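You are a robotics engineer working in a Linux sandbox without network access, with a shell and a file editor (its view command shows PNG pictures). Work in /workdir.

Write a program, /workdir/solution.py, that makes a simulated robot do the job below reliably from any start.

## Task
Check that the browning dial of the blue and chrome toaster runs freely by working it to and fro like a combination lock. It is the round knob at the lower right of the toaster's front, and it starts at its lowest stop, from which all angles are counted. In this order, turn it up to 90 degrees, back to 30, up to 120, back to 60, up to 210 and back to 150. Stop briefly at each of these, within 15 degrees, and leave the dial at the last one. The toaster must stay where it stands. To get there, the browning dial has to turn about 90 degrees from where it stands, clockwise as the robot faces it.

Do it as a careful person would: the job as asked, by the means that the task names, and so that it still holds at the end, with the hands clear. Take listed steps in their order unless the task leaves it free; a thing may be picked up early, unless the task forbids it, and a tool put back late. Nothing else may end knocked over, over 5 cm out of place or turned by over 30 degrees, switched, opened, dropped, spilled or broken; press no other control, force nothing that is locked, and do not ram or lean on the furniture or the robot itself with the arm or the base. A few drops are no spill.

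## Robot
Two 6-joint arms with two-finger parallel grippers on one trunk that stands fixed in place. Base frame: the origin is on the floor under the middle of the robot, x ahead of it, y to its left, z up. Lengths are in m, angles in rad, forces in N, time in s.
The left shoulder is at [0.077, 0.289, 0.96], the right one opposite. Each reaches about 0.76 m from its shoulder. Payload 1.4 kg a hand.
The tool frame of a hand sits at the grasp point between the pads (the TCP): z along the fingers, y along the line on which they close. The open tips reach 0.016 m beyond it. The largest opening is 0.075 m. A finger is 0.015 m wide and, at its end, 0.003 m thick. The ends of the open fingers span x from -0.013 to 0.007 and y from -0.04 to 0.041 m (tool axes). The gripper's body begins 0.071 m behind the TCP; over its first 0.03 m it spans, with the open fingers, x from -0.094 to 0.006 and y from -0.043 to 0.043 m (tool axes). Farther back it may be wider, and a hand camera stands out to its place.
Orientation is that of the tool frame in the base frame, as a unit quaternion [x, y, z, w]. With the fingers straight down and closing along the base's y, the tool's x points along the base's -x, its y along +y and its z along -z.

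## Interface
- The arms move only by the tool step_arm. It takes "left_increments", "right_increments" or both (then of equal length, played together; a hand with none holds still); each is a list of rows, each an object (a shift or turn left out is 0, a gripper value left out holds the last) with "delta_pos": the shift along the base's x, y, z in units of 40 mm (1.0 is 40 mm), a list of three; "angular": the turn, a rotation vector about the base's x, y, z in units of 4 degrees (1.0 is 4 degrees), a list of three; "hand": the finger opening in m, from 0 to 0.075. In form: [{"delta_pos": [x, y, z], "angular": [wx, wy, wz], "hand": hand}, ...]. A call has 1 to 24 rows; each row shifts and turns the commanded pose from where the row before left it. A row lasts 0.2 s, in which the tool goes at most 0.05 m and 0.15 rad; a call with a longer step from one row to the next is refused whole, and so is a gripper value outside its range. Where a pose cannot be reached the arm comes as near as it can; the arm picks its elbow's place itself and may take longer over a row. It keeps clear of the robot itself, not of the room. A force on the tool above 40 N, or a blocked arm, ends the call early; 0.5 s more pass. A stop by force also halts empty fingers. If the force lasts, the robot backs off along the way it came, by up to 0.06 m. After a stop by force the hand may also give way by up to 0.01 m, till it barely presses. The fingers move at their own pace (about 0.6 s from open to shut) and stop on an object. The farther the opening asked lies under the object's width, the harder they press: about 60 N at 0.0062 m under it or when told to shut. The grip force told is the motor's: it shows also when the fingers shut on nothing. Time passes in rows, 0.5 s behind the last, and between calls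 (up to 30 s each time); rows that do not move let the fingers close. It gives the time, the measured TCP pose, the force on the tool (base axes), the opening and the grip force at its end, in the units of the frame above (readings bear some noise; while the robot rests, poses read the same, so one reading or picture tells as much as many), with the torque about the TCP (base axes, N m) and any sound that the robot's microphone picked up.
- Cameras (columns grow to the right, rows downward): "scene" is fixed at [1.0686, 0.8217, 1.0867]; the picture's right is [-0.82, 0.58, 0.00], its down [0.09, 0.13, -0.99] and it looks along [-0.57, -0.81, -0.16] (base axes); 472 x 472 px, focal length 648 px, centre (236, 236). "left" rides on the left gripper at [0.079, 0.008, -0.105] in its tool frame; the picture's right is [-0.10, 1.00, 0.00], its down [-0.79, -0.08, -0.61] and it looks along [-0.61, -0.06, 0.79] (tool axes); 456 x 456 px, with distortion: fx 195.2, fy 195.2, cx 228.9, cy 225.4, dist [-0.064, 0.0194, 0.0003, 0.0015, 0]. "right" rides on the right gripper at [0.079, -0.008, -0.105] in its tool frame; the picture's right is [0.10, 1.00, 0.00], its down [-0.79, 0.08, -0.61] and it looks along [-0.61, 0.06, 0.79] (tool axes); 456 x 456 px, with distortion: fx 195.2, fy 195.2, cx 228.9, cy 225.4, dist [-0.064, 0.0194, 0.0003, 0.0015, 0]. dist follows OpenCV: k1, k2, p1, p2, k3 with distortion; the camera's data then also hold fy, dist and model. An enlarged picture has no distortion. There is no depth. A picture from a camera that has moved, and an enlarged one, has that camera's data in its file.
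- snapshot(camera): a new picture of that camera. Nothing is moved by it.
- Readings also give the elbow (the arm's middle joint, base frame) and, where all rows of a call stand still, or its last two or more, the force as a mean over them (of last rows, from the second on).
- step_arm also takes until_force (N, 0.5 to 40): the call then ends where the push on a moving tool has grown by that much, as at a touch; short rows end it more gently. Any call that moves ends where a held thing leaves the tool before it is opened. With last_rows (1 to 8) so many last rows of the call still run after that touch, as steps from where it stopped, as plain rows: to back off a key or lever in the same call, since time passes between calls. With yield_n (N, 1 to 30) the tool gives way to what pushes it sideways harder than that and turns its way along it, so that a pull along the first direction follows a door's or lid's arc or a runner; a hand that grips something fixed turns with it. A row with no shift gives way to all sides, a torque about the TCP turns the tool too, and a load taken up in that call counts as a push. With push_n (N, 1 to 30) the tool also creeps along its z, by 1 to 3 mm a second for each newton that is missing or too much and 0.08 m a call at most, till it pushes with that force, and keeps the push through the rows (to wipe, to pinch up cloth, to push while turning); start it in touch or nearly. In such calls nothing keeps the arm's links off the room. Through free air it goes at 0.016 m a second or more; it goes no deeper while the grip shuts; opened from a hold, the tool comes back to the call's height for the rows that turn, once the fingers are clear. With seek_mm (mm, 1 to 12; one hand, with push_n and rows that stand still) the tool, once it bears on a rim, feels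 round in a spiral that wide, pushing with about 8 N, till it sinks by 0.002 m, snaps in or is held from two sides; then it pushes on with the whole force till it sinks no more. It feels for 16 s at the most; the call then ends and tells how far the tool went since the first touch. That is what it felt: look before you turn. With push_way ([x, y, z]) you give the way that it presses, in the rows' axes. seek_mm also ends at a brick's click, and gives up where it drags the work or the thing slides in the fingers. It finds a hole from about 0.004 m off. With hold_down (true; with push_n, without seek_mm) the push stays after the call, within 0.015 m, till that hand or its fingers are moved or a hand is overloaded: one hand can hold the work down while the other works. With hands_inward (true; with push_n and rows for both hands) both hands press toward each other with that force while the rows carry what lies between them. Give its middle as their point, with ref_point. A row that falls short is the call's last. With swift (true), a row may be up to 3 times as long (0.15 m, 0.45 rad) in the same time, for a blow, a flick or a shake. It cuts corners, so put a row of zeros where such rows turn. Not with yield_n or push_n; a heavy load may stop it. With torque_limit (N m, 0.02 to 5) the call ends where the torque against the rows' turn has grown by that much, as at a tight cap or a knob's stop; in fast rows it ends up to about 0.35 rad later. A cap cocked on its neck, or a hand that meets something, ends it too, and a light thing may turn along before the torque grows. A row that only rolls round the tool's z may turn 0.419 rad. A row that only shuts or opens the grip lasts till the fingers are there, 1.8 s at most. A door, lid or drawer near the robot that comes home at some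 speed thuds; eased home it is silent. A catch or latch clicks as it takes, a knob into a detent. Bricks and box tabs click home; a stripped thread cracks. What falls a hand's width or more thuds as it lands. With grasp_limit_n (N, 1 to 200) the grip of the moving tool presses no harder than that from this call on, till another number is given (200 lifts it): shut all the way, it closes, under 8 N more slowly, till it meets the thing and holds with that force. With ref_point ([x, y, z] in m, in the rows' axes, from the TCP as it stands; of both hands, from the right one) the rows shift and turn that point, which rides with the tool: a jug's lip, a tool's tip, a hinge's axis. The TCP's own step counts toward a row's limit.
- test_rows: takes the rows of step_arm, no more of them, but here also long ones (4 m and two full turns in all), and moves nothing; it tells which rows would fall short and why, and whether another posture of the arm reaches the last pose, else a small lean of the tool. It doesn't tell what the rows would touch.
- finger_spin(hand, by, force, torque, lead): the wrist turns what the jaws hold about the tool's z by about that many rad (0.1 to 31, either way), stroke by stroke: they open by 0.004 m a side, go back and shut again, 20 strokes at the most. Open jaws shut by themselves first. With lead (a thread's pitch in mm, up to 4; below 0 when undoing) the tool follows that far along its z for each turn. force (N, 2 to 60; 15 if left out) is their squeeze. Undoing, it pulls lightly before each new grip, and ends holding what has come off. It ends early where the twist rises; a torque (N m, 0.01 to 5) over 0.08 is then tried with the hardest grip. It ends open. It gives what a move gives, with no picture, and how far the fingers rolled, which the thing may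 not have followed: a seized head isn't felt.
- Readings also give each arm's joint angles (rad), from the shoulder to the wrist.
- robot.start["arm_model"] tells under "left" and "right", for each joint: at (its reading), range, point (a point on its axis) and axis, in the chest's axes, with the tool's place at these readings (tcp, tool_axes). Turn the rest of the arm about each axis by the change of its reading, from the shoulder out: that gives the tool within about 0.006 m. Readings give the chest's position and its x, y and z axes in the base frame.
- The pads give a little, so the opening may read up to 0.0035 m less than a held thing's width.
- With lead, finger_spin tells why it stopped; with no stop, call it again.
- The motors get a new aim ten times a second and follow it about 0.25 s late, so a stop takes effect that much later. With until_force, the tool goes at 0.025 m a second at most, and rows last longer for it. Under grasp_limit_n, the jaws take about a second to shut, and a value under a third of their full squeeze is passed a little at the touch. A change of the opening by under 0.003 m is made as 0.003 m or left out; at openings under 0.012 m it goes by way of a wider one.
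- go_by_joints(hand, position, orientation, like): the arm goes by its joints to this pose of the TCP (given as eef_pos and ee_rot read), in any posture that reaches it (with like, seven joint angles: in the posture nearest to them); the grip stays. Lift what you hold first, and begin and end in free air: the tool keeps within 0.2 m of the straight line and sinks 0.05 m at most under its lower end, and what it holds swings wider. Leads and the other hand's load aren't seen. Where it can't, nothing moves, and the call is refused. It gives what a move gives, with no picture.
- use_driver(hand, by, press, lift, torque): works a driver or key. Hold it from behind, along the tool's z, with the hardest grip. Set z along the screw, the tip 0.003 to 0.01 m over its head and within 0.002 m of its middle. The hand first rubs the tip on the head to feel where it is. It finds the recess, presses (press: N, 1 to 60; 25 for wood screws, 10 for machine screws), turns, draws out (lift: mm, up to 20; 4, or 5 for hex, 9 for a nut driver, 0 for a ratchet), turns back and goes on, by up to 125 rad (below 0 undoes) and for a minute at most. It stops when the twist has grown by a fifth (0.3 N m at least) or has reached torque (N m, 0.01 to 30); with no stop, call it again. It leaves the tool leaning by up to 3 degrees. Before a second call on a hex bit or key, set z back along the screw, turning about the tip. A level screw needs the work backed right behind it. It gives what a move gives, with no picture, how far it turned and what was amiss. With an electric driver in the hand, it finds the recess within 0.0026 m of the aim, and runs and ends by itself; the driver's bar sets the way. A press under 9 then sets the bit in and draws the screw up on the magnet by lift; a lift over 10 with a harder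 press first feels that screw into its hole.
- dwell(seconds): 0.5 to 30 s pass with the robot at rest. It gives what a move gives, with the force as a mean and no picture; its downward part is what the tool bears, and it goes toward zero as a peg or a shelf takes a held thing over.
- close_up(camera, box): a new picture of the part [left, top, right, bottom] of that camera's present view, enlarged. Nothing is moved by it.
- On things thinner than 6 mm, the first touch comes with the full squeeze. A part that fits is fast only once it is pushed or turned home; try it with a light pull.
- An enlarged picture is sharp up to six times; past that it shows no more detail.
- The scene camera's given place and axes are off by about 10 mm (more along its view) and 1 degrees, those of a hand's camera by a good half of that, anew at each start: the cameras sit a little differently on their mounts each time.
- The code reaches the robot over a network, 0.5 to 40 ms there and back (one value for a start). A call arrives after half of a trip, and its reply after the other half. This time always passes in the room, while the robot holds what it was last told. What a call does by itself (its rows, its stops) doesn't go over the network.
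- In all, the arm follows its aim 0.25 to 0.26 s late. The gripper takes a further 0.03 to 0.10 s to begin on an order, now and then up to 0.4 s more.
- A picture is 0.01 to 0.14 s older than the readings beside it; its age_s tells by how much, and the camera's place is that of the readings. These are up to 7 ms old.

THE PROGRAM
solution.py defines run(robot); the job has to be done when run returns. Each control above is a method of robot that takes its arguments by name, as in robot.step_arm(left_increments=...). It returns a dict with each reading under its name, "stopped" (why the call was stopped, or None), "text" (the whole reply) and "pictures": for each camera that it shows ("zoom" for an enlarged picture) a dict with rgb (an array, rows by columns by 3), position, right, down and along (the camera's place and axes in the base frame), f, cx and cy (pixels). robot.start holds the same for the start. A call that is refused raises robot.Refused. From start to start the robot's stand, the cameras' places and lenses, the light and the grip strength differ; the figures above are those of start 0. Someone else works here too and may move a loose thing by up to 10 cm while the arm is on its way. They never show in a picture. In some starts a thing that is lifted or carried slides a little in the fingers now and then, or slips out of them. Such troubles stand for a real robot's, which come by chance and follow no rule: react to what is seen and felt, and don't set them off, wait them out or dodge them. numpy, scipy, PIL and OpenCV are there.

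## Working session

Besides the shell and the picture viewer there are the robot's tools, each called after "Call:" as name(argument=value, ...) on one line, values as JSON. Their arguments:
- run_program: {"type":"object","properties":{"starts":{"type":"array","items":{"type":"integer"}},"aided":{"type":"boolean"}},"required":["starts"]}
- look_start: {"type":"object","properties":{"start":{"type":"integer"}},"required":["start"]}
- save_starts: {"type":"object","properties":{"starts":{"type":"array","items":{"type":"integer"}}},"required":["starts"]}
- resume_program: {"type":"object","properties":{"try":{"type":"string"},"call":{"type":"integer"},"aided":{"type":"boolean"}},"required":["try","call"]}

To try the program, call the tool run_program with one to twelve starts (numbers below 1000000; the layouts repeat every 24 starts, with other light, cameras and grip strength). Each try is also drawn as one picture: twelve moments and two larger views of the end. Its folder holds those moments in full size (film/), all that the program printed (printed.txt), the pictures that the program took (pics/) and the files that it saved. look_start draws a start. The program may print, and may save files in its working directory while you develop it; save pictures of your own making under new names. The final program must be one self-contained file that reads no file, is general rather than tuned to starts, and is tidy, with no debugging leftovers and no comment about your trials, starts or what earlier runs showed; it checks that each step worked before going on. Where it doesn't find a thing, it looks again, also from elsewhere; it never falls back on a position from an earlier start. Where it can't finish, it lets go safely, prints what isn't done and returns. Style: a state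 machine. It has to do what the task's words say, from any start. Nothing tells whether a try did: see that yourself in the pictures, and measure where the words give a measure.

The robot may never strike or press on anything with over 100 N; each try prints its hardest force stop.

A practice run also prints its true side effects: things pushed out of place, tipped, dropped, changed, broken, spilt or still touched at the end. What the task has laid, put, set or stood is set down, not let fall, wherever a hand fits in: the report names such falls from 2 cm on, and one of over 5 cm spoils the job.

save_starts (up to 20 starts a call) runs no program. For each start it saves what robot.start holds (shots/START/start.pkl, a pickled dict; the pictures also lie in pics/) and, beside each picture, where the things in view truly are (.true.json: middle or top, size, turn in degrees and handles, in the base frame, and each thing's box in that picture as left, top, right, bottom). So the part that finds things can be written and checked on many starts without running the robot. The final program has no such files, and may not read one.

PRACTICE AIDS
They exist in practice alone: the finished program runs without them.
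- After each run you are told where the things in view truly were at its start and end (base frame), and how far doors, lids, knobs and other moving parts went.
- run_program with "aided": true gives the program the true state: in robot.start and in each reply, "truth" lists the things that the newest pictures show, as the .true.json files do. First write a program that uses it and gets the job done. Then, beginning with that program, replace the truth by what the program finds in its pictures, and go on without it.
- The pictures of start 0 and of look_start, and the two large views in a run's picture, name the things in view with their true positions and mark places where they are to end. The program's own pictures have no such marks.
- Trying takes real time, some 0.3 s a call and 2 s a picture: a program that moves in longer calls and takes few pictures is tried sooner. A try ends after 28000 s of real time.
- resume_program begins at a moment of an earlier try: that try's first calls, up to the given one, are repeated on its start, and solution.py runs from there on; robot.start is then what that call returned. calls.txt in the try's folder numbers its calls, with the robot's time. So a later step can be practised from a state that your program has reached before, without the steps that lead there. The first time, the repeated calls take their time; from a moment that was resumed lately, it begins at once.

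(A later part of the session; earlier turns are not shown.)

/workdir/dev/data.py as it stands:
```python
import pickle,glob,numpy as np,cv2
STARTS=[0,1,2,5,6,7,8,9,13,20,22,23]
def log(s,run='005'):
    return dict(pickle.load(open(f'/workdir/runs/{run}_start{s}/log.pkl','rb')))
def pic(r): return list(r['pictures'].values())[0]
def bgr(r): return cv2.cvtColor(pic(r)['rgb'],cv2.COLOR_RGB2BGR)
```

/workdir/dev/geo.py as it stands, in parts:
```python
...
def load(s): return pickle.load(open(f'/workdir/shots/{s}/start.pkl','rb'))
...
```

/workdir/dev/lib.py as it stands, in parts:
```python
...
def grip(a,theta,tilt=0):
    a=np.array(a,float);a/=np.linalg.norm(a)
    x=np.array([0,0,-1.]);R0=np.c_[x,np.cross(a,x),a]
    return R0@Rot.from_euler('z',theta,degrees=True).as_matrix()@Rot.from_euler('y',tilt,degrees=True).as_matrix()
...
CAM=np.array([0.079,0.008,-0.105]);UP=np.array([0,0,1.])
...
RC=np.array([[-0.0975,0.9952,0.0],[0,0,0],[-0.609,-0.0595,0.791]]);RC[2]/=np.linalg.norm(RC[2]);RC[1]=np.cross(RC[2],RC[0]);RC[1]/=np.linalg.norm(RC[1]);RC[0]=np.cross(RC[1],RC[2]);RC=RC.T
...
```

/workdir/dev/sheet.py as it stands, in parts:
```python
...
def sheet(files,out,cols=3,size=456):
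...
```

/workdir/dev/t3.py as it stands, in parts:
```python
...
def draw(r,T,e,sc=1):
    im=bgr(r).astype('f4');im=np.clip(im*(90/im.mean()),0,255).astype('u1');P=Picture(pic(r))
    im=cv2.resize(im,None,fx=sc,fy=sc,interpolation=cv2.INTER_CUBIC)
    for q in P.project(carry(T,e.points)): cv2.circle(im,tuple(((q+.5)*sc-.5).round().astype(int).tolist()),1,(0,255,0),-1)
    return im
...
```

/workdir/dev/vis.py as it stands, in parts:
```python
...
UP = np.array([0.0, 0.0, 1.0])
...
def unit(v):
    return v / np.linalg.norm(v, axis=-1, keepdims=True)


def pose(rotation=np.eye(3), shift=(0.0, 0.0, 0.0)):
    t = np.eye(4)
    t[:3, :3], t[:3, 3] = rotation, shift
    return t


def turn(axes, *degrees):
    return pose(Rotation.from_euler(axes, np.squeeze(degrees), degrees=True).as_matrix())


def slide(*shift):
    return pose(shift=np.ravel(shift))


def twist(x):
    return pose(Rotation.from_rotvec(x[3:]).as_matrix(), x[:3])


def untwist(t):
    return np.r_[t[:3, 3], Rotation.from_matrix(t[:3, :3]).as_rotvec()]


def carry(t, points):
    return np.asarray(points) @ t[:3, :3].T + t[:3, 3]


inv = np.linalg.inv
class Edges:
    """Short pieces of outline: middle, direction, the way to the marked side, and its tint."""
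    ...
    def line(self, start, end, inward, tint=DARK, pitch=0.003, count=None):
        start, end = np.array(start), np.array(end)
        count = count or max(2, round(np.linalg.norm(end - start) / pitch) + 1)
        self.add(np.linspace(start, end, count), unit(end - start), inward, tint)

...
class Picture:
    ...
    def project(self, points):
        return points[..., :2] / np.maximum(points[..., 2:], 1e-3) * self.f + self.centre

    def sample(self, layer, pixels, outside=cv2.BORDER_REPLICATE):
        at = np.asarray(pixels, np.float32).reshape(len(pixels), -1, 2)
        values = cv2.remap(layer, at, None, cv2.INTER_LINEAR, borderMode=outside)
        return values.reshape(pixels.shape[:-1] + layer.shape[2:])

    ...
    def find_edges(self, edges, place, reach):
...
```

View /workdir/dev/a.png

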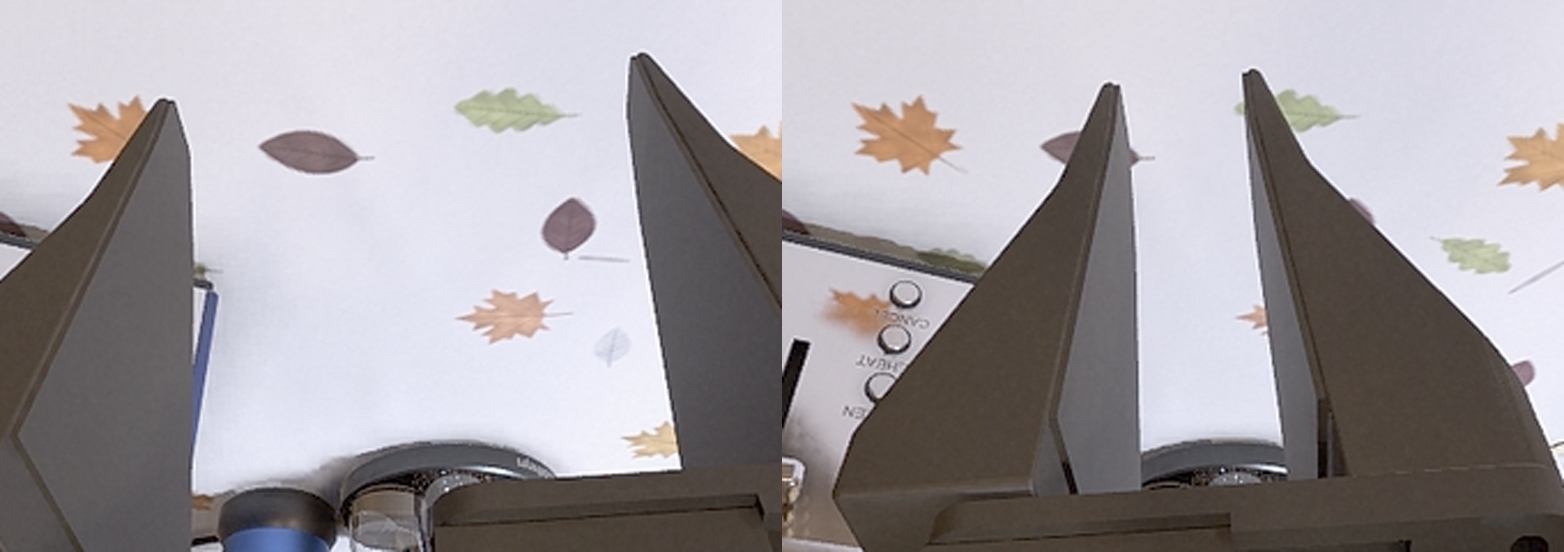

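```bash
cd /workdir; cat > dev/t6.py <<'E'
import sys;sys.path.insert(0,'dev')
from data import *
from vis import *
from lib import RC,CAM
from scipy.optimize import least_squares
import re,time,pickle
np.set_printoptions(precision=4,suppress=True,linewidth=150)
MOUNT=pose(RC,(0.079,0.0075,-0.1048))
# xa za xb zb xc  x0 t0 z0  x1 t1 z1  x2 t2 , dw
F0=np.array([.005,.016,-.005,.014,-.06, .004,.003,.015, .005,.0074,-.011, .005,.022])
def fingers(w,m=F0):
    xa,za,xb,zb,xc,x0,t0,z0,x1,t1,z1,x2,t2=m;e=Edges()
    def seg(p,q,inw,n,a=.12,b=.88):
        p,q=np.array(p),np.array(q);e.line(p+(q-p)*a,p+(q-p)*b,inw,count=n)
    for s in(-1,1):
        y=s*w/2
        seg((xa,y,za),(xb,y,zb),(0,s,0),6,.2,.85)
        seg((xb,y,zb),(xc,y,-.035),(0,s,0),16,.06,.7)
        seg((x0,y+s*t0,z0),(x1,y+s*t1,z1),(0,-s,0),10)
        seg((x1,y+s*t1,z1),(x2,y+s*t2,-.04),(0,-s,0),12,.1,.95)
    return e
def search(views,guess,half=.02,pitch=.002):
    g=np.arange(-half,half+1e-9,pitch);S=np.stack(np.meshgrid(g,g,g),-1).reshape(-1,3);tot=0
    for P,e in views:
        q=carry(guess,e.points);at=P.project(q);al=P.project(carry(guess,e.points+.001*e.along))-at;inw=P.project(carry(guess,e.points+.001*e.inward))-at
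        n=unit(al[:,::-1]*[1,-1]);n*=np.sign((n*inw).sum(1,keepdims=True))
        px=P.project(q+S[:,None]);sm=cv2.GaussianBlur(P.layers[...,2],(0,0),1.5)
        o,i=P.sample(sm,px-4*n),P.sample(sm,px+4*n)
        tot=tot+np.tanh(3*(o-i)/(o+i)).mean(1)
    k=np.argmax(tot);return slide(*S[k])@guess,tot[k]/len(views)
def widths(s):
    t=open(f'runs/005_start{s}/printed.txt').read();w=[float(x) for x in re.findall(r' w ([0-9.]+) q',t)]
    return dict(zip(['surveyz','fing75','fing40','fing20','mid'],w),**{k:w[-1] for k in('work-50','work-90','work45','work90')})
SP=np.array([.008]*3+[.012]*3)
if __name__=='__main__':
  K=('fing75','fing40','fing20');D={};m=F0.copy()
  for s in STARTS:
    l=log(s);w=widths(s);v=[(Picture(pic(l[k])),w[k]) for k in K];t=time.time()
    T,sc=search([(P,fingers(ww)) for P,ww in v],inv(MOUNT));D[s]=[v,T];print(s,round(sc,2),untwist(MOUNT@T)[:3],round(time.time()-t,2))
  X={s:untwist(D[s][1]@MOUNT) for s in STARTS}   # camera-frame correction
  for reach in (10,7,5,3,3):
    obs={s:[P.find_edges(fingers(w,m),twist(X[s])@inv(MOUNT),reach) for P,w in D[s][0]] for s in STARTS}
    def res(x):
        mm=x[:len(F0)];o=[(mm-F0)/.01,[(mm[1]-.016)/1e-4]];E={}
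        for i,s in enumerate(STARTS):
            xs=x[len(F0)+6*i:][:6];T=twist(xs)@inv(MOUNT);o.append(xs/SP)
            for (P,w),(pt,n,st,ok) in zip(D[s][0],obs[s]):
                if w not in E:E[w]=fingers(w,mm)
                r=((P.project(carry(T,E[w].points))-pt)*n).sum(1);k=.2*reach
                o.append(ok*np.sqrt(st)*np.sign(r)*k*np.sqrt(np.log1p((r/k)**2))/.5)
        return np.concatenate(o)
    r=least_squares(res,np.r_[m,np.concatenate([X[s] for s in STARTS])],x_scale=1e-3,max_nfev=12)
    m=r.x[:len(F0)];X={s:r.x[len(F0)+6*i:][:6] for i,s in enumerate(STARTS)};print(reach,np.sqrt(np.mean(r.fun**2))*.5,m)
  A=np.array([X[s] for s in STARTS]);print(A[:,:3]*1000,np.degrees(A[:,3:]),A.mean(0),A.std(0),sep='\n')
  pickle.dump((m,X),open('dev/fing.pkl','wb'))
  from t3 import draw
  from sheet import sheet
  sheet([draw(log(s)[k],twist(X[s])@inv(MOUNT),fingers(widths(s)[k],m),2) for s in(8,23) for k in('fing75','fing20','work-50')],'dev/a.png',3,520)
E
python dev/t6.py
```

```text
0 0.79 [-0.0031 -0.0063  0.0047] 0.51
1 0.75 [ 0.0001  0.008  -0.0044] 0.35
2 0.77 [-0.0005 -0.0041  0.0044] 0.38
5 0.7 [ 0.0016 -0.0019 -0.0116] 0.38
6 0.85 [-0.0026 -0.0023  0.0004] 0.38
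7 0.61 [ 0.0064  0.0006 -0.0051] 0.39
8 0.79 [0.0045 0.0025 0.0037] 0.39
9 0.74 [ 0.0101  0.001  -0.0098] 0.39
13 0.76 [-0.006  -0.0086  0.0023] 0.37
20 0.7 [ 0.0009 -0.0039 -0.0072] 0.37
22 0.8 [-0.0025  0.0038  0.006 ] 0.36
23 0.8 [ 0.0075  0.0027 -0.0067] 0.39
10 0.8442163512715106 [ 0.0094  0.016  -0.0087  0.0142 -0.0358  0.0046  0.0036  0.0095  0.0047  0.0076 -0.0132  0.0047  0.0183]
7 0.5209144367732406 [ 0.004   0.016  -0.0075  0.0174 -0.0432  0.0051  0.0031  0.0151  0.0052  0.0075 -0.0101  0.0052  0.0198]
5 0.45113229435047264 [ 0.0083  0.016  -0.0077  0.0165 -0.0438  0.005   0.0031  0.0147  0.005   0.0075 -0.0107  0.005   0.0197]
3 0.3398362969615015 [ 0.0042  0.016  -0.0073  0.0166 -0.0438  0.0051  0.003   0.0153  0.0052  0.0075 -0.0109  0.0052  0.0196]
3 0.3362051443229146 [ 0.0068  0.016  -0.0075  0.0161 -0.0439  0.005   0.0029  0.0154  0.0051  0.0075 -0.0111  0.0051  0.0195]
[[-4.1745 -2.1632  7.8186]
 [ 7.7856 -0.2391 -0.1054]
 [-4.1458 -3.0471  5.5431]
 [-2.0431  3.6604 -6.536 ]
 [-1.7265 -0.188   5.2022]
 [ 0.8318 -1.8653 -8.5809]
 [ 0.9276 -7.6325  4.9476]
 [-1.6286 -3.6617 -9.6054]
 [-7.2999  2.3826  7.6284]
 [-4.7149  2.1056 -0.648 ]
 [ 2.6613 -3.8348  9.5016]
 [ 2.1651 -4.3626 -6.1433]]
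[[-0.1199 -0.4616  0.5156]
 [-0.1988  0.2371  0.2216]
 [ 0.0224  0.1771  0.5868]
 [-0.1404  0.2161 -0.1219]
 [ 0.0386 -0.1441  0.6357]
 [ 0.4327  0.0157  0.4515]
 [ 0.3451  0.1032 -0.4081]
 [ 0.0981  0.2913 -0.039 ]
 [-0.2108 -0.3905 -0.8075]
 [ 0.1693  0.5917  0.247 ]
 [ 0.1046  0.31    0.2518]
 [-0.1668 -0.1903  0.0321]]
[-0.0009 -0.0016  0.0008  0.0005  0.0011  0.0023]
[0.0039 0.0031 0.0067 0.0035 0.0052 0.0072]
```

View /workdir/dev/a.png

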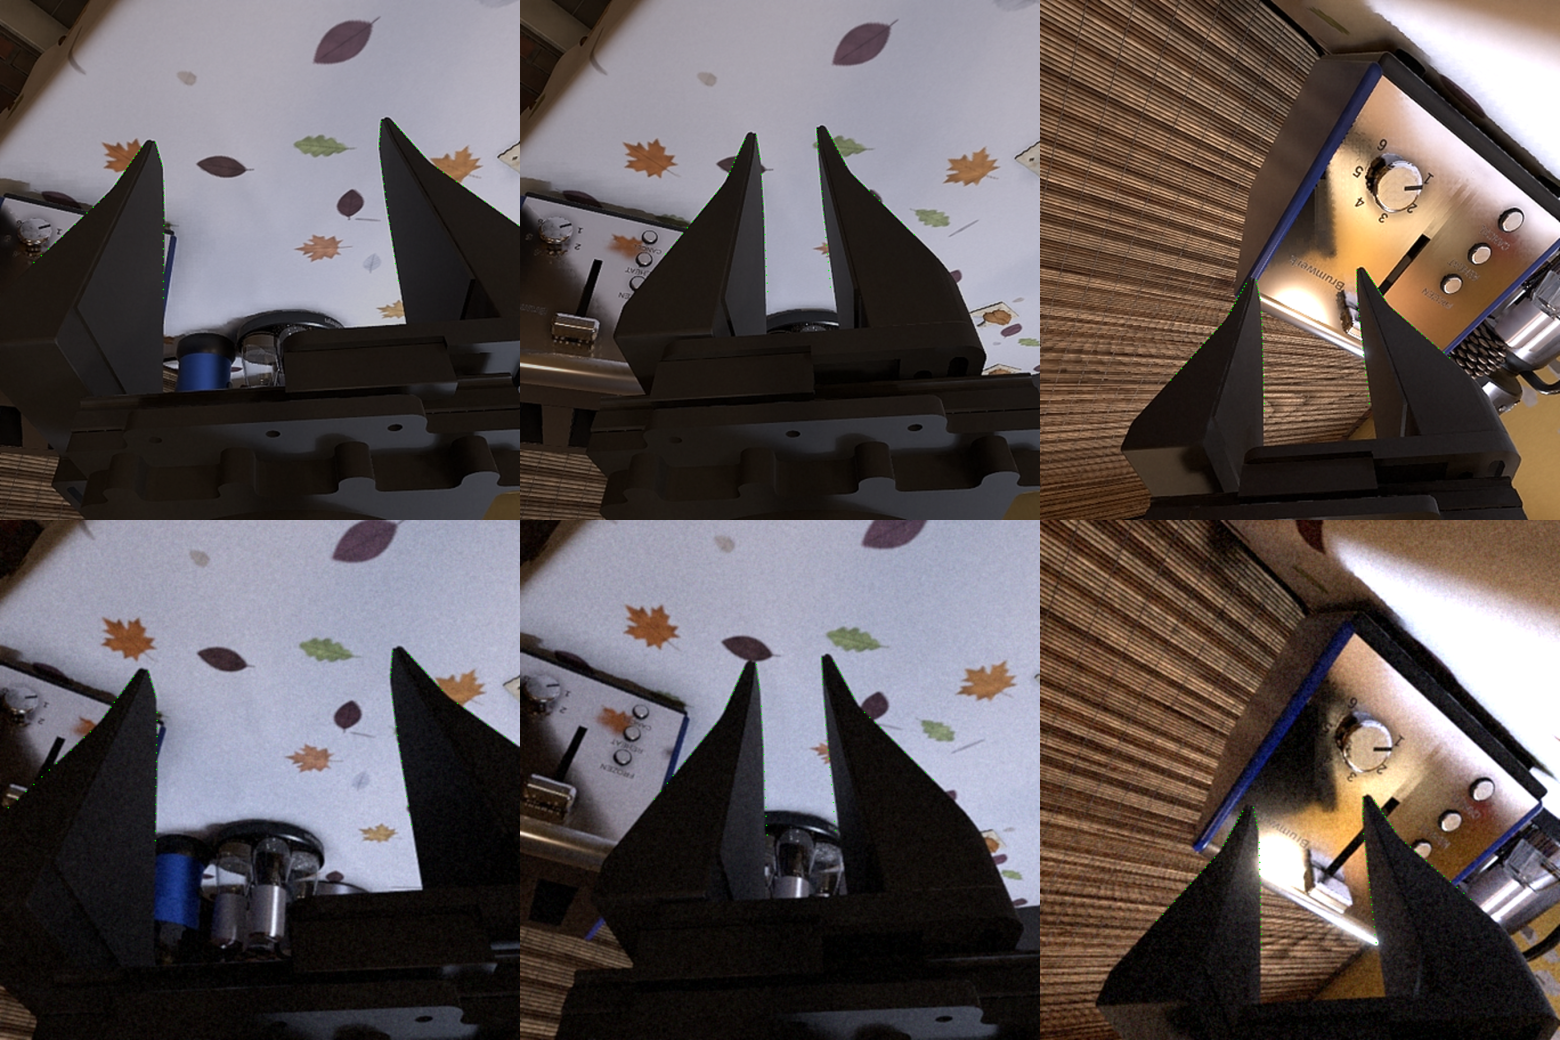

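```bash
cd /workdir; cat > dev/mot0.py <<'E'

class Linkage:
    def __init__(self, start):
        model = start["arm_model"]["left"]
        chest = pose(np.transpose(start["chest axes"]), start["chest position"])
        self.driven = np.linalg.norm(model["axis"], axis=1) > 0.5
        axes, points, self.home, self.limits = (np.array(model[k])[self.driven] for k in ("axis", "point", "at", "range"))
        self.axes, self.points = unit(axes @ chest[:3, :3].T), carry(chest, points)
        self.tool = chest @ pose(Rotation.from_matrix(np.transpose(model["tool_axes"])).as_matrix(), model["tcp"])

    def forward(self, joints):
        turns = Rotation.from_rotvec(self.axes * (joints - self.home)[:, None]).as_matrix()
        place, axes, points = np.eye(4), [], []
        for rotation, axis, point in zip(turns, self.axes, self.points):
            axes.append(place[:3, :3] @ axis)
            points.append(carry(place, point))
            place = place @ pose(rotation, point - rotation @ point)
        place = place @ self.tool
        return place, np.c_[np.cross(axes, place[:3, 3] - points), axes].T

    def inverse(self, target, joints):
        for _ in range(40):
            place, jac = self.forward(joints)
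            miss = gap(place, target)
            if np.abs(miss).max() < 1e-5:
                return joints
            step = np.linalg.solve(jac.T @ jac + 1e-6 * np.eye(6), jac.T @ miss)
            joints = np.clip(joints + step / max(1, np.abs(step).max() / 0.3), *self.limits.T)
        return None


def gap(start, end):
    return np.r_[end[:3, 3] - start[:3, 3], Rotation.from_matrix(end[:3, :3] @ start[:3, :3].T).as_rotvec()]
E
cat > dev/exp1.py <<'E'

import pickle
def run(robot):
    t=[x for x in robot.start['truth'] if 'dial' in x['name']][0]
    a=np.array([.9397,-.342,0]);W=pose(np.c_[np.cross(a,UP),UP,-a],np.array(t['centre'])+a*.0075)
    K=Linkage(robot.start);log=[]
    def read(r): return pose(Rotation.from_quat(r['left_ee_rot']).as_matrix(),r['left_eef_pos'])
    st=dict(cmd=read(robot.start),q=K.home)
    def rec(tag,r):
        r={k:v for k,v in r.items() if k.startswith('left') or k in('clock','stopped','text')};log.append((tag,st['cmd'].copy(),r))
        if r['stopped']: print(tag,r['stopped']);st['cmd']=read(r)
    def go(T,tag,n=None,hand=.04):
        d=gap(st['cmd'],T);n=n or int(max(1,np.ceil(np.linalg.norm(d[:3])/.03),np.ceil(np.linalg.norm(d[3:])/.12)))
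        r=robot.step_arm(left_increments=[dict(delta_pos=list(d[:3]/n/.04),angular=list(np.degrees(d[3:])/n/4),hand=hand)]*n)
        st['cmd']=T;rec(tag,r)
    def att(th,w=.045,v=.015,al=10,ep=-8):
        return W@slide(0,v,w)@pose(np.array([[0,-1,0],[-1,0,0],[0,0,-1.]]))@turn('z',th)@turn('y',al)@turn('x',ep)@slide(.001,0,-.009)
    go(att(-60,.15,.12),'pre');go(att(-60,.06,.03),'pre');go(att(-90),'pre')
    for i in range(3): rec('dwell',robot.dwell(seconds=1))
    for rep in range(2):
        for th in list(np.arange(-85,-39,5))+list(np.arange(-45,-91,-5)): go(att(th),('sweep',rep,th))
    for i in range(3): rec('dwell',robot.dwell(seconds=1))
    for rep in range(2):
        for th in (-65,-40,-65,-90): go(att(th),('long',rep,th),n=5)
    go(att(-65,.07,.05),'mid')
    q=K.inverse(st['cmd'],np.array(log[-1][2]['left_joint angles'])[K.driven])
    for j in range(6):
        amp=.04 if j<3 else .08
        for d in list(np.linspace(0,1,5)[1:])+list(np.linspace(1,-1,9)[1:])+list(np.linspace(-1,1,9)[1:])+[0]:
            go(K.forward(q+np.eye(6)[j]*d*amp)[0],('joint',j,d*amp))
    go(att(-60,.15,.12),'end')
    pickle.dump((log,{k:v for k,v in robot.start.items() if k!='pictures'}),open('log.pkl','wb'))
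E
cat dev/vis.py dev/mot0.py dev/exp1.py > solution.py
python - <<'E'
import sys;sys.path.insert(0,'/workdir');sys.path.insert(0,'/workdir/dev')
from solution import *
import lib,pickle
a=np.array([.9397,-.342,0]);W=np.c_[np.cross(a,UP),UP,-a]
print(W@np.array([[0,-1,0],[-1,0,0],[0,0,-1.]])-lib.grip(a,0))
d=pickle.load(open('/workdir/shots/0/start.pkl','rb'));K=Linkage(d);print(K.forward(K.home)[0])
E
```

```text
[[ 0.  0.  0.]
 [ 0.  0. -0.]
 [ 0.  0.  0.]]
[[-1.      0.0036  0.0084  0.3138]
 [ 0.0036  1.      0.0013  0.1154]
 [-0.0084  0.0014 -1.      0.9905]
 [ 0.      0.      0.      1.    ]]
```

Call:
run_program(starts=[0,1,2], aided=true)

```text
start 0: the program ran to its end; ended at 152 s after 185 calls; force stops 0; side effects: none; picture: runs/006_start0/film.png
truly, at the start (base frame, m): browning dial middle [0.69, -0.044, 0.809], turned to 0.0 degrees (shut 0.0, open 250.0); frozen button middle [0.722, 0.023, 0.837], slid to -0.0 (shut 0.0, open 0.002); peanut butter dollop middle [0.576, 0.406, 0.768]
truly, at the end (base frame, m): browning dial middle [0.69, -0.044, 0.809], turned to 0.0 degrees (shut 0.0, open 250.0); frozen button middle [0.722, 0.023, 0.837], slid to -0.0 (shut 0.0, open 0.002); toaster lever middle [0.812, -0.048, 0.865], slid to -0.0 (shut 0.0, open 0.06); toaster middle [0.834, -0.056, 0.841], turned -110.0 degrees; peanut butter dollop middle [0.629, 0.369, 0.769]; topped cracker middle [0.63, 0.369, 0.762], turned -123.0 degrees; peanut butter dollop middle [0.576, 0.406, 0.768]; topped cracker middle [0.575, 0.406, 0.762], turned -147.0 degrees
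truly, parts that move: browning dial turns from 0 (shut) to 250 (open) degrees: 0 at the start, 0 to 0 on the way, 0 at the end; frozen button slides from 0 (shut) to 2 (open) mm: -0 at the start, -0 to -0 on the way, -0 at the end; toaster lever slides from 0 (shut) to 60 (open) mm: -0 at the start, -0 to -0 on the way, -0 at the end

start 1: the program ran to its end; ended at 151 s after 185 calls; force stops 0; side effects: none; picture: runs/006_start1/film.png
truly, at the start (base frame, m): browning dial middle [0.76, 0.027, 0.809], turned to 0.0 degrees (shut 0.0, open 250.0)
truly, at the end (base frame, m): browning dial middle [0.76, 0.027, 0.809], turned to 0.0 degrees (shut 0.0, open 250.0); frozen button middle [0.792, 0.094, 0.837], slid to -0.0 (shut 0.0, open 0.002); reheat button middle [0.792, 0.094, 0.813], slid to -0.0 (shut 0.0, open 0.002); cancel button middle [0.792, 0.094, 0.789], slid to -0.0 (shut 0.0, open 0.002); toaster lever middle [0.883, 0.022, 0.865], slid to -0.0 (shut 0.0, open 0.06); toaster middle [0.905, 0.014, 0.841], turned -110.0 degrees; peanut butter dollop middle [0.7, 0.439, 0.769]; topped cracker middle [0.7, 0.44, 0.762], turned -123.0 degrees; peanut butter dollop middle [0.646, 0.477, 0.768]; topped cracker middle [0.645, 0.477, 0.762], turned -147.0 degrees
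truly, parts that move: browning dial turns from 0 (shut) to 250 (open) degrees: 0 at the start, 0 to 0 on the way, 0 at the end; frozen button slides from 0 (shut) to 2 (open) mm: -0 at the start, -0 to -0 on the way, -0 at the end; reheat button slides from 0 (shut) to 2 (open) mm: -0 at the start, -0 to -0 on the way, -0 at the end; cancel button slides from 0 (shut) to 2 (open) mm: -0 at the start, -0 to -0 on the way, -0 at the end; toaster lever slides from 0 (shut) to 60 (open) mm: -0 at the start, -0 to -0 on the way, -0 at the end

start 2: the program ran to its end; ended at 156 s after 185 calls; force stops 0; side effects: none; picture: runs/006_start2/film.png
truly, at the start (base frame, m): browning dial middle [0.725, -0.009, 0.809], turned to 0.0 degrees (shut 0.0, open 250.0); frozen button middle [0.757, 0.058, 0.837], slid to -0.0 (shut 0.0, open 0.002); reheat button middle [0.757, 0.058, 0.813], slid to -0.0 (shut 0.0, open 0.002); cancel button middle [0.757, 0.058, 0.789], slid to -0.0 (shut 0.0, open 0.002); peanut butter dollop middle [0.611, 0.441, 0.768]; topped cracker middle [0.61, 0.441, 0.762], turned -147.0 degrees; peanut butter dollop middle [0.664, 0.404, 0.769]; topped cracker middle [0.665, 0.405, 0.762], turned -123.0 degrees
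truly, at the end (base frame, m): browning dial middle [0.725, -0.009, 0.809], turned to 0.0 degrees (shut 0.0, open 250.0); frozen button middle [0.757, 0.058, 0.837], slid to -0.0 (shut 0.0, open 0.002); reheat button middle [0.757, 0.058, 0.813], slid to -0.0 (shut 0.0, open 0.002); cancel button middle [0.757, 0.058, 0.789], slid to -0.0 (shut 0.0, open 0.002); toaster lever middle [0.848, -0.013, 0.865], slid to -0.0 (shut 0.0, open 0.06); toaster middle [0.87, -0.021, 0.841], turned -110.0 degrees; peanut butter dollop middle [0.664, 0.404, 0.769]; topped cracker middle [0.665, 0.405, 0.762], turned -123.0 degrees; peanut butter dollop middle [0.611, 0.441, 0.768]; topped cracker middle [0.61, 0.441, 0.762], turned -147.0 degrees; pepper shaker cap middle [0.979, 0.227, 0.864], turned -135.0 degrees; pepper shaker middle [0.979, 0.227, 0.826], turned -135.0 degrees
truly, parts that move: browning dial turns from 0 (shut) to 250 (open) degrees: 0 at the start, 0 to 0 on the way, 0 at the end; frozen button slides from 0 (shut) to 2 (open) mm: -0 at the start, -0 to -0 on the way, -0 at the end; reheat button slides from 0 (shut) to 2 (open) mm: -0 at the start, -0 to -0 on the way, -0 at the end; cancel button slides from 0 (shut) to 2 (open) mm: -0 at the start, -0 to -0 on the way, -0 at the end; toaster lever slides from 0 (shut) to 60 (open) mm: -0 at the start, -0 to -0 on the way, -0 at the end
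```

```bash
cd /workdir; cat > dev/a6.py <<'E'
import sys;sys.path.insert(0,'/workdir/runs/006_start0')
from solution import *
import pickle,matplotlib;matplotlib.use('Agg');import matplotlib.pyplot as plt
np.set_printoptions(precision=2,suppress=True,linewidth=170)
fig,ax=plt.subplots(6,3,figsize=(16,13))
for c,s in enumerate((0,2,1)):
    log,start=pickle.load(open(f'runs/006_start{s}/log.pkl','rb'));K=Linkage(start)
    QC=[];QR=[];E=[]
    for tag,cmd,r in log:
        q=np.array(r['left_joint angles'])[K.driven];T=pose(Rotation.from_quat(r['left_ee_rot']).as_matrix(),r['left_eef_pos'])
        E.append(gap(K.forward(q)[0],T));qc=K.inverse(cmd,q);QC.append(qc if qc is not None else q*np.nan);qr=K.inverse(T,q);QR.append(qr if qr is not None else q)
    QC,QR,E=map(np.array,(QC,QR,E));print(s,'fk err',E.mean(0)*1000,E.std(0)*1000)
    for j in range(6):
        ax[j,c].plot(np.degrees(QC[:,j]-QR[:,j]),'.-');ax[j,c].grid();a2=ax[j,c].twinx();a2.plot(np.degrees(QC[:,j]),'r',lw=.7);ax[j,c].set_ylim(-3,3)
plt.tight_layout();plt.savefig('dev/a.png',dpi=95)
E
python dev/a6.py
```

```text
Traceback (most recent call last):
  File "/workdir/dev/a6.py", line 3, in <module>
    import pickle,matplotlib;matplotlib.use('Agg');import matplotlib.pyplot as plt
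    ^^^^^^^^^^^^^^^^^^^^^^^^
ModuleNotFoundError: No module named 'matplotlib'
```

View /workdir/dev/a.png

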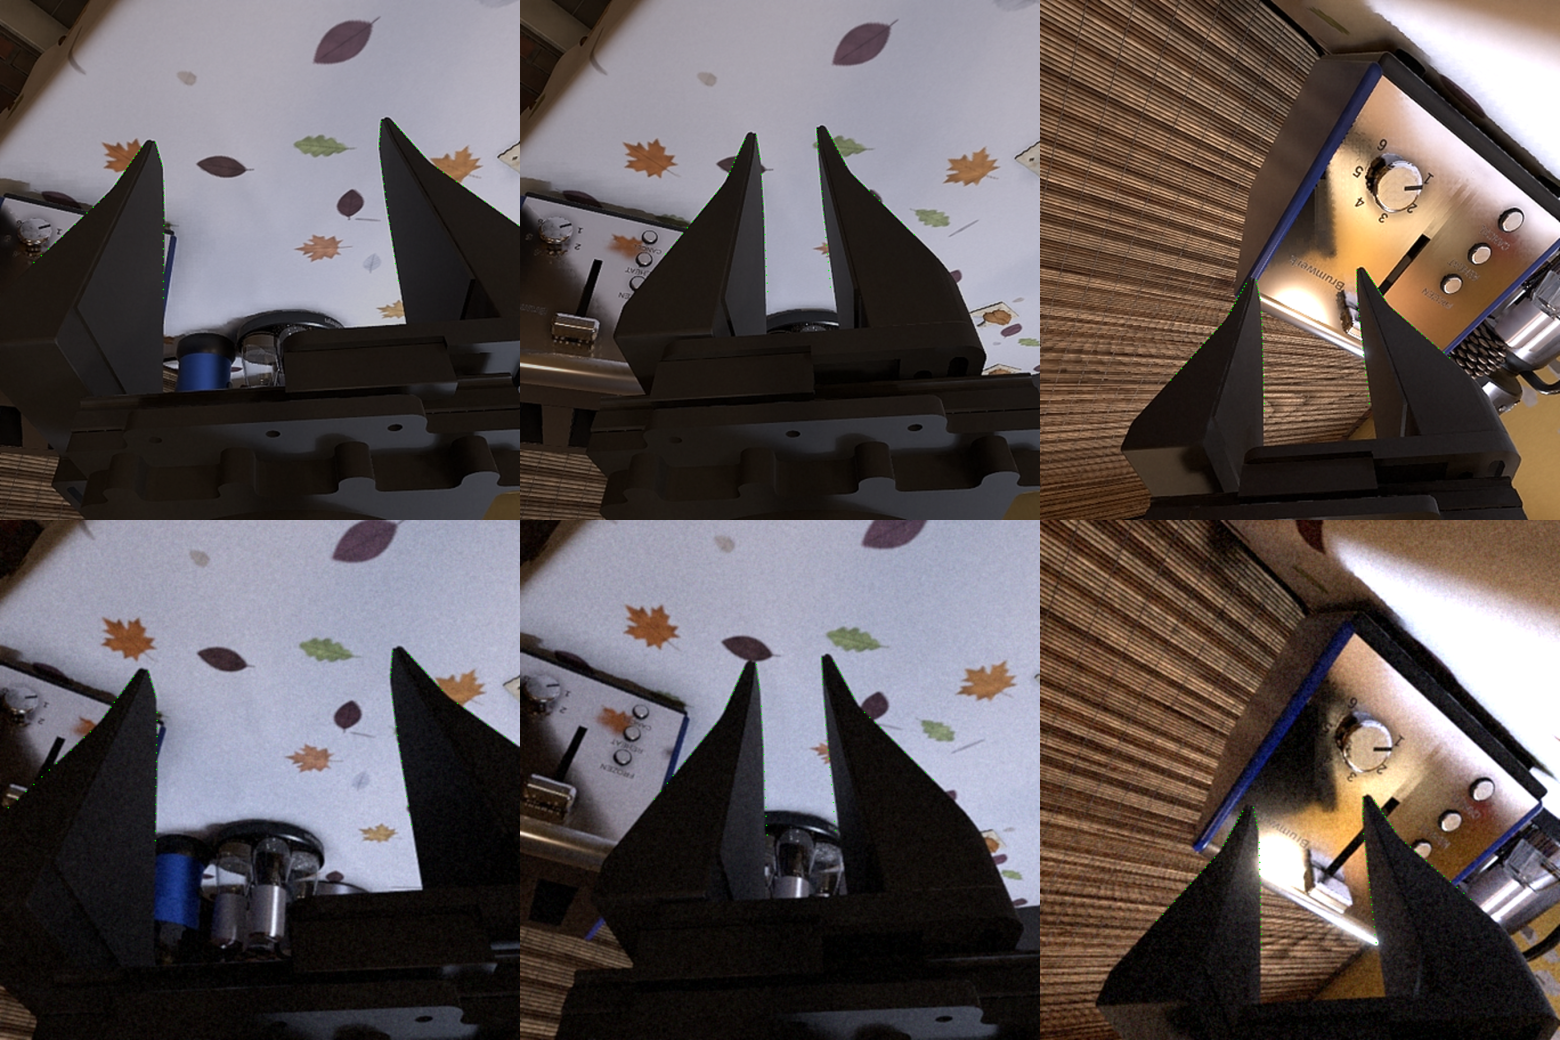

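```bash
cd /workdir; cat > dev/plot.py <<'E'
import cv2,numpy as np
COL=[(200,0,0),(0,0,220),(0,150,0),(180,0,180),(0,140,200),(90,90,90)]
def plot(ys,title='',ylim=None,size=(520,210),x=None,step=None):
    W,H=size;im=np.full((H,W,3),255,'u1');ys=[np.asarray(y,float) for y in ys]
    lo,hi=ylim or (min(np.nanmin(y) for y in ys),max(np.nanmax(y) for y in ys)+1e-9)
    step=step or 10**np.floor(np.log10((hi-lo)/2))
    Y=lambda v:int(np.clip(H-5-(v-lo)/(hi-lo)*(H-10),-5,H+5))
    for g in np.arange(np.ceil(lo/step),hi/step+1e-9)*step:
        cv2.line(im,(0,Y(g)),(W,Y(g)),(120,)*3 if abs(g)<1e-9 else (220,)*3);cv2.putText(im,f'{g:g}',(0,Y(g)),0,.33,(0,0,0))
    for y,c in zip(ys,COL):
        xs=np.arange(len(y)) if x is None else np.asarray(x,float);xs=25+(xs-xs.min())/max(np.ptp(xs),1e-9)*(W-30)
        p=[(int(a),Y(b)) for a,b in zip(xs,y) if np.isfinite(b)]
        for u,v in zip(p,p[1:]):cv2.line(im,u,v,c,1,cv2.LINE_AA)
        for u in p:cv2.circle(im,u,1,c,-1)
    cv2.putText(im,title,(30,12),0,.42,(0,0,0));cv2.rectangle(im,(0,0),(W-1,H-1),(0,0,0));return im
def grid(cols,out): cv2.imwrite(out,np.hstack([np.vstack(c) for c in cols]))
E
cat > dev/a6.py <<'E'
import sys;sys.path.insert(0,'/workdir/runs/006_start0')
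from solution import *
import pickle;from plot import *
np.set_printoptions(precision=2,suppress=True,linewidth=170);cols=[]
for c,s in enumerate((0,2,1)):
    log,start=pickle.load(open(f'runs/006_start{s}/log.pkl','rb'));K=Linkage(start)
    QC=[];QR=[];E=[]
    for tag,cmd,r in log:
        q=np.array(r['left_joint angles'])[K.driven];T=pose(Rotation.from_quat(r['left_ee_rot']).as_matrix(),r['left_eef_pos'])
        E.append(gap(K.forward(q)[0],T));qc=K.inverse(cmd,q);QC.append(qc if qc is not None else q*np.nan);QR.append(q)
    QC,QR,E=map(np.array,(QC,QR,E));print(s,'fk err',E.mean(0)*1000,E.std(0)*1000)
    cols.append([plot([np.degrees(QC[:,j]-QR[:,j]),np.degrees(QC[:,j]-np.nanmedian(QC[:,j]))/5],f'start {s} joint {j}',(-2.5,2.5),size=(540,190)) for j in range(6)])
grid(cols,'dev/a.png')
E
python dev/a6.py
```

```text
0 fk err [ 0.13 -0.1   0.01 -0.08  0.22 -0.28] [0.25 0.34 0.44 0.98 1.11 1.15]
2 fk err [-0.11 -0.17  0.23 -0.   -0.12  0.01] [0.26 0.42 0.48 0.99 1.17 1.29]
1 fk err [-0.04  0.08  0.18  0.11 -0.26 -0.07] [0.25 0.38 0.52 0.97 1.32 1.09]
```

View /workdir/dev/a.png

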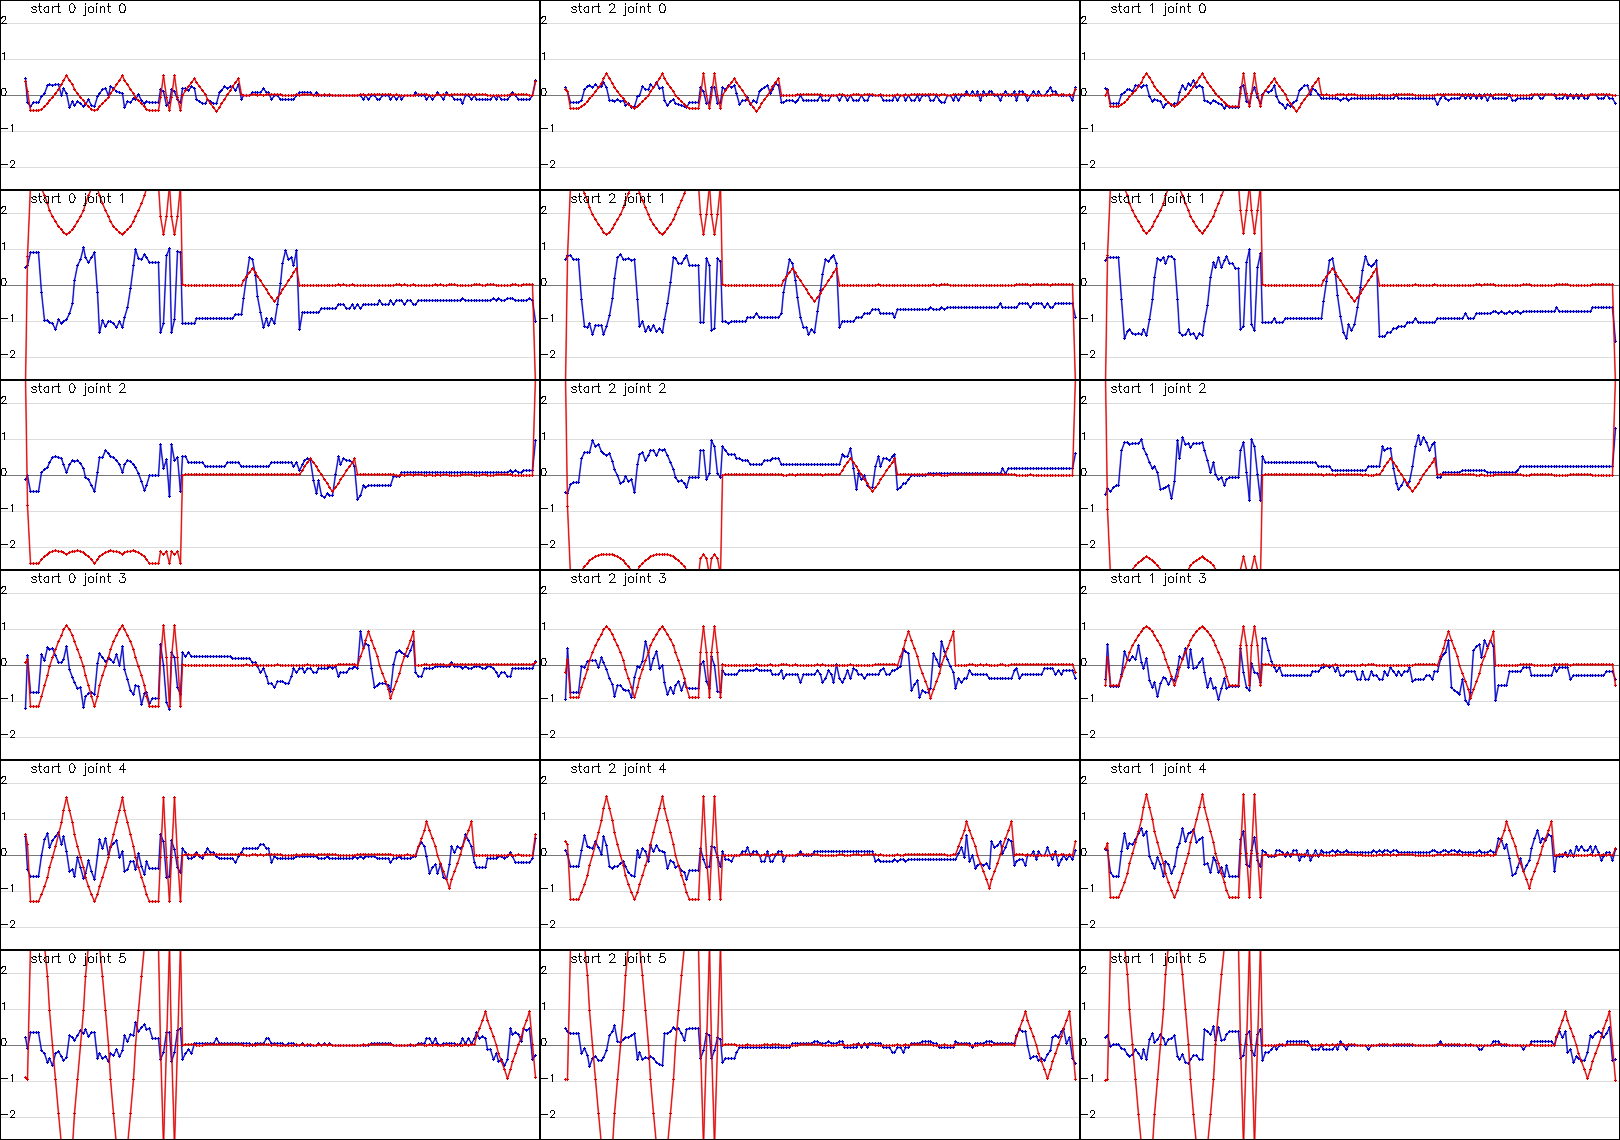

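```bash
cd /workdir; cat > dev/a7.py <<'E'
import sys;sys.path.insert(0,'/workdir/runs/006_start0')
from solution import *
import pickle;from plot import *
np.set_printoptions(precision=2,suppress=True,linewidth=170)
for c,s in enumerate((0,2,1)):
    log,start=pickle.load(open(f'runs/006_start{s}/log.pkl','rb'));K=Linkage(start)
    E=[];TAU=[];DQ=[];prev=None
    for tag,cmd,r in log:
        q=np.array(r['left_joint angles'])[K.driven];qc=K.inverse(cmd,q);T,J=K.forward(q)
        E.append(qc-q);TAU.append(J.T@np.r_[r['left_ft_force'],r['left_wrist_torque']]);DQ.append(q-prev if prev is not None else q*0);prev=q
        if tag==('sweep',0,-65):J0=J;q0=q
    E,TAU,DQ=map(np.array,(E,TAU,DQ))
    k=np.array([np.polyfit(E[:,j],TAU[:,j],1)[0] for j in range(6)]);print(s,'k',k,'corr',np.array([np.corrcoef(E[:,j],TAU[:,j])[0,1] for j in range(6)]))
    for sg in (1,-1): print(' lag',sg,np.array([np.degrees(E[sg*DQ[:,j]>.003,j].mean()) for j in range(6)]),'sd',np.array([np.degrees(E[sg*DQ[:,j]>.003,j].std()) for j in range(6)]))
    a=np.array([.9397,-.342,0]);Rw=np.c_[np.cross(a,UP),UP,-a]
    Jw=Rw.T@J0[:3];C=Jw@np.diag(1/np.abs(k))@Jw.T;print(' q',q0,'compliance mm/N\n',C*1000,'\n mm/deg\n',Jw*17.45)
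print(log[5][2]['text']);print(log[50][2]['text'])
E
python dev/a7.py
```

```text
0 k [-56.52 -78.76 -24.13  24.95  15.68   1.95] corr [-0.35 -0.81 -0.26  0.52  0.41  0.12]
 lag 1 [0.16 0.79 0.44 0.22 0.27 0.33] sd [0.1  0.15 0.21 0.26 0.2  0.12]
 lag -1 [-0.19 -1.05 -0.38 -0.6  -0.39 -0.31] sd [0.09 0.11 0.21 0.32 0.18 0.14]
 q [ 0.46  1.13  1.45 -0.81  1.58  1.13] compliance mm/N
 [[ 9.73  1.08  1.51]
 [ 1.08 15.49 -5.83]
 [ 1.51 -5.83  3.14]] 
 mm/deg
 [[ 11.61  -0.24  -0.45  -0.12  -2.82   0.34]
 [  0.   -11.4   -7.23  -4.06  -0.13   0.68]
 [  1.91   2.21   4.16   1.13  -0.96  -0.1 ]]
2 k [-95.94 -81.88 -15.68  31.62  32.89   3.  ] corr [-0.51 -0.78 -0.17  0.47  0.46  0.18]
 lag 1 [0.18 0.7  0.53 0.03 0.14 0.28] sd [0.12 0.09 0.22 0.28 0.21 0.14]
 lag -1 [-0.18 -1.17 -0.2  -0.54 -0.26 -0.35] sd [0.11 0.14 0.16 0.24 0.2  0.13]
 q [ 0.37  1.18  1.33 -0.74  1.49  1.11] compliance mm/N
 [[ 5.8   0.44  0.62]
 [ 0.44 18.86 -7.72]
 [ 0.62 -7.72  3.82]] 
 mm/deg
 [[ 11.94  -0.04  -0.07  -0.02  -2.82   0.34]
 [  0.   -11.61  -7.35  -3.98  -0.18   0.68]
 [  1.13   2.25   3.99   1.15  -0.95  -0.11]]
1 k [-83.42 -78.03 -18.08  16.44  29.53   3.2 ] corr [-0.41 -0.78 -0.2   0.29  0.41  0.16]
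 lag 1 [0.15 0.69 0.82 0.11 0.34 0.27] sd [0.14 0.13 0.18 0.36 0.26 0.13]
 lag -1 [-0.21 -1.31 -0.16 -0.53 -0.23 -0.3 ] sd [0.1  0.13 0.34 0.26 0.24 0.13]
 q [ 0.28  1.26  1.16 -0.64  1.41  1.09] compliance mm/N
 [[ 6.97 -0.16  0.61]
 [-0.16 19.67 -7.14]
 [ 0.61 -7.14  3.08]] 
 mm/deg
 [[ 12.29   0.15   0.24   0.08  -2.82   0.34]
 [  0.   -11.89  -7.5   -3.89  -0.23   0.68]
 [  0.32   2.3    3.69   1.18  -0.93  -0.11]]
clock: 10.8
left_eef_pos: [0.7169, 0.0415, 0.8302]
left_ee_rot: [-0.379, 0.653, -0.566, 0.33]
left_ft_force: [-5.9, 1.9, 2.1]
left_mean force: [-5.9, 1.35, 3.18]
left_wrist_torque: [0.03, 0.03, -0.01]
left_width: 0.0399
left_grasp_force: 0.1
left_joint angles: [0.253, 1.36, 0.0, 1.093, -0.735, 1.309, 1.531]
left_elbow: [0.329, 0.2301, 1.0153]
right_eef_pos: [0.3016, -0.1422, 0.9837]
right_ee_rot: [-0.001, 1.0, 0.003, 0.0]
right_ft_force: [-0.1, 0.6, 0.2]
right_mean force: [0.06, -0.3, -0.09]
right_wrist_torque: [-0.04, 0.0, -0.03]
right_width: 0.0749
right_grasp_force: 0.1
right_joint angles: [0.503, 0.204, 0.0, 1.585, 1.349, 1.566, 0.501]
right_elbow: [0.124, -0.265, 1.2189]
chest position: [0.0001, -0.0001, 0.9601]
chest axes: [[1.0, 0.0, 0.0], [0.0, 1.0, 0.0], [0.0, 0.0, 1.0]]
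clock: 47.6
left_eef_pos: [0.7166, 0.0434, 0.8178]
left_ee_rot: [-0.131, 0.773, -0.313, 0.536]
left_ft_force: [11.0, -3.1, -5.3]
left_wrist_torque: [-0.04, 0.03, -0.05]
left_width: 0.0399
left_grasp_force: 0.0
left_joint angles: [0.325, 1.239, 0.0, 1.162, -0.599, 1.536, 0.686]
left_elbow: [0.3161, 0.214, 1.046]
right_eef_pos: [0.3016, -0.1422, 0.9837]
right_ee_rot: [-0.001, 1.0, 0.003, 0.0]
right_ft_force: [0.5, 0.2, -0.7]
right_wrist_torque: [0.01, -0.03, -0.01]
right_width: 0.0749
right_grasp_force: 0.1
right_joint angles: [0.503, 0.204, 0.0, 1.585, 1.349, 1.566, 0.501]
right_elbow: [0.124, -0.265, 1.2189]
left joints allow a turn about the tool's z of: [2.618, -1.222]
chest position: [0.0001, -0.0001, 0.9601]
chest axes: [[1.0, 0.0, 0.0], [0.0, 1.0, 0.0], [0.0, 0.0, 1.0]]
```

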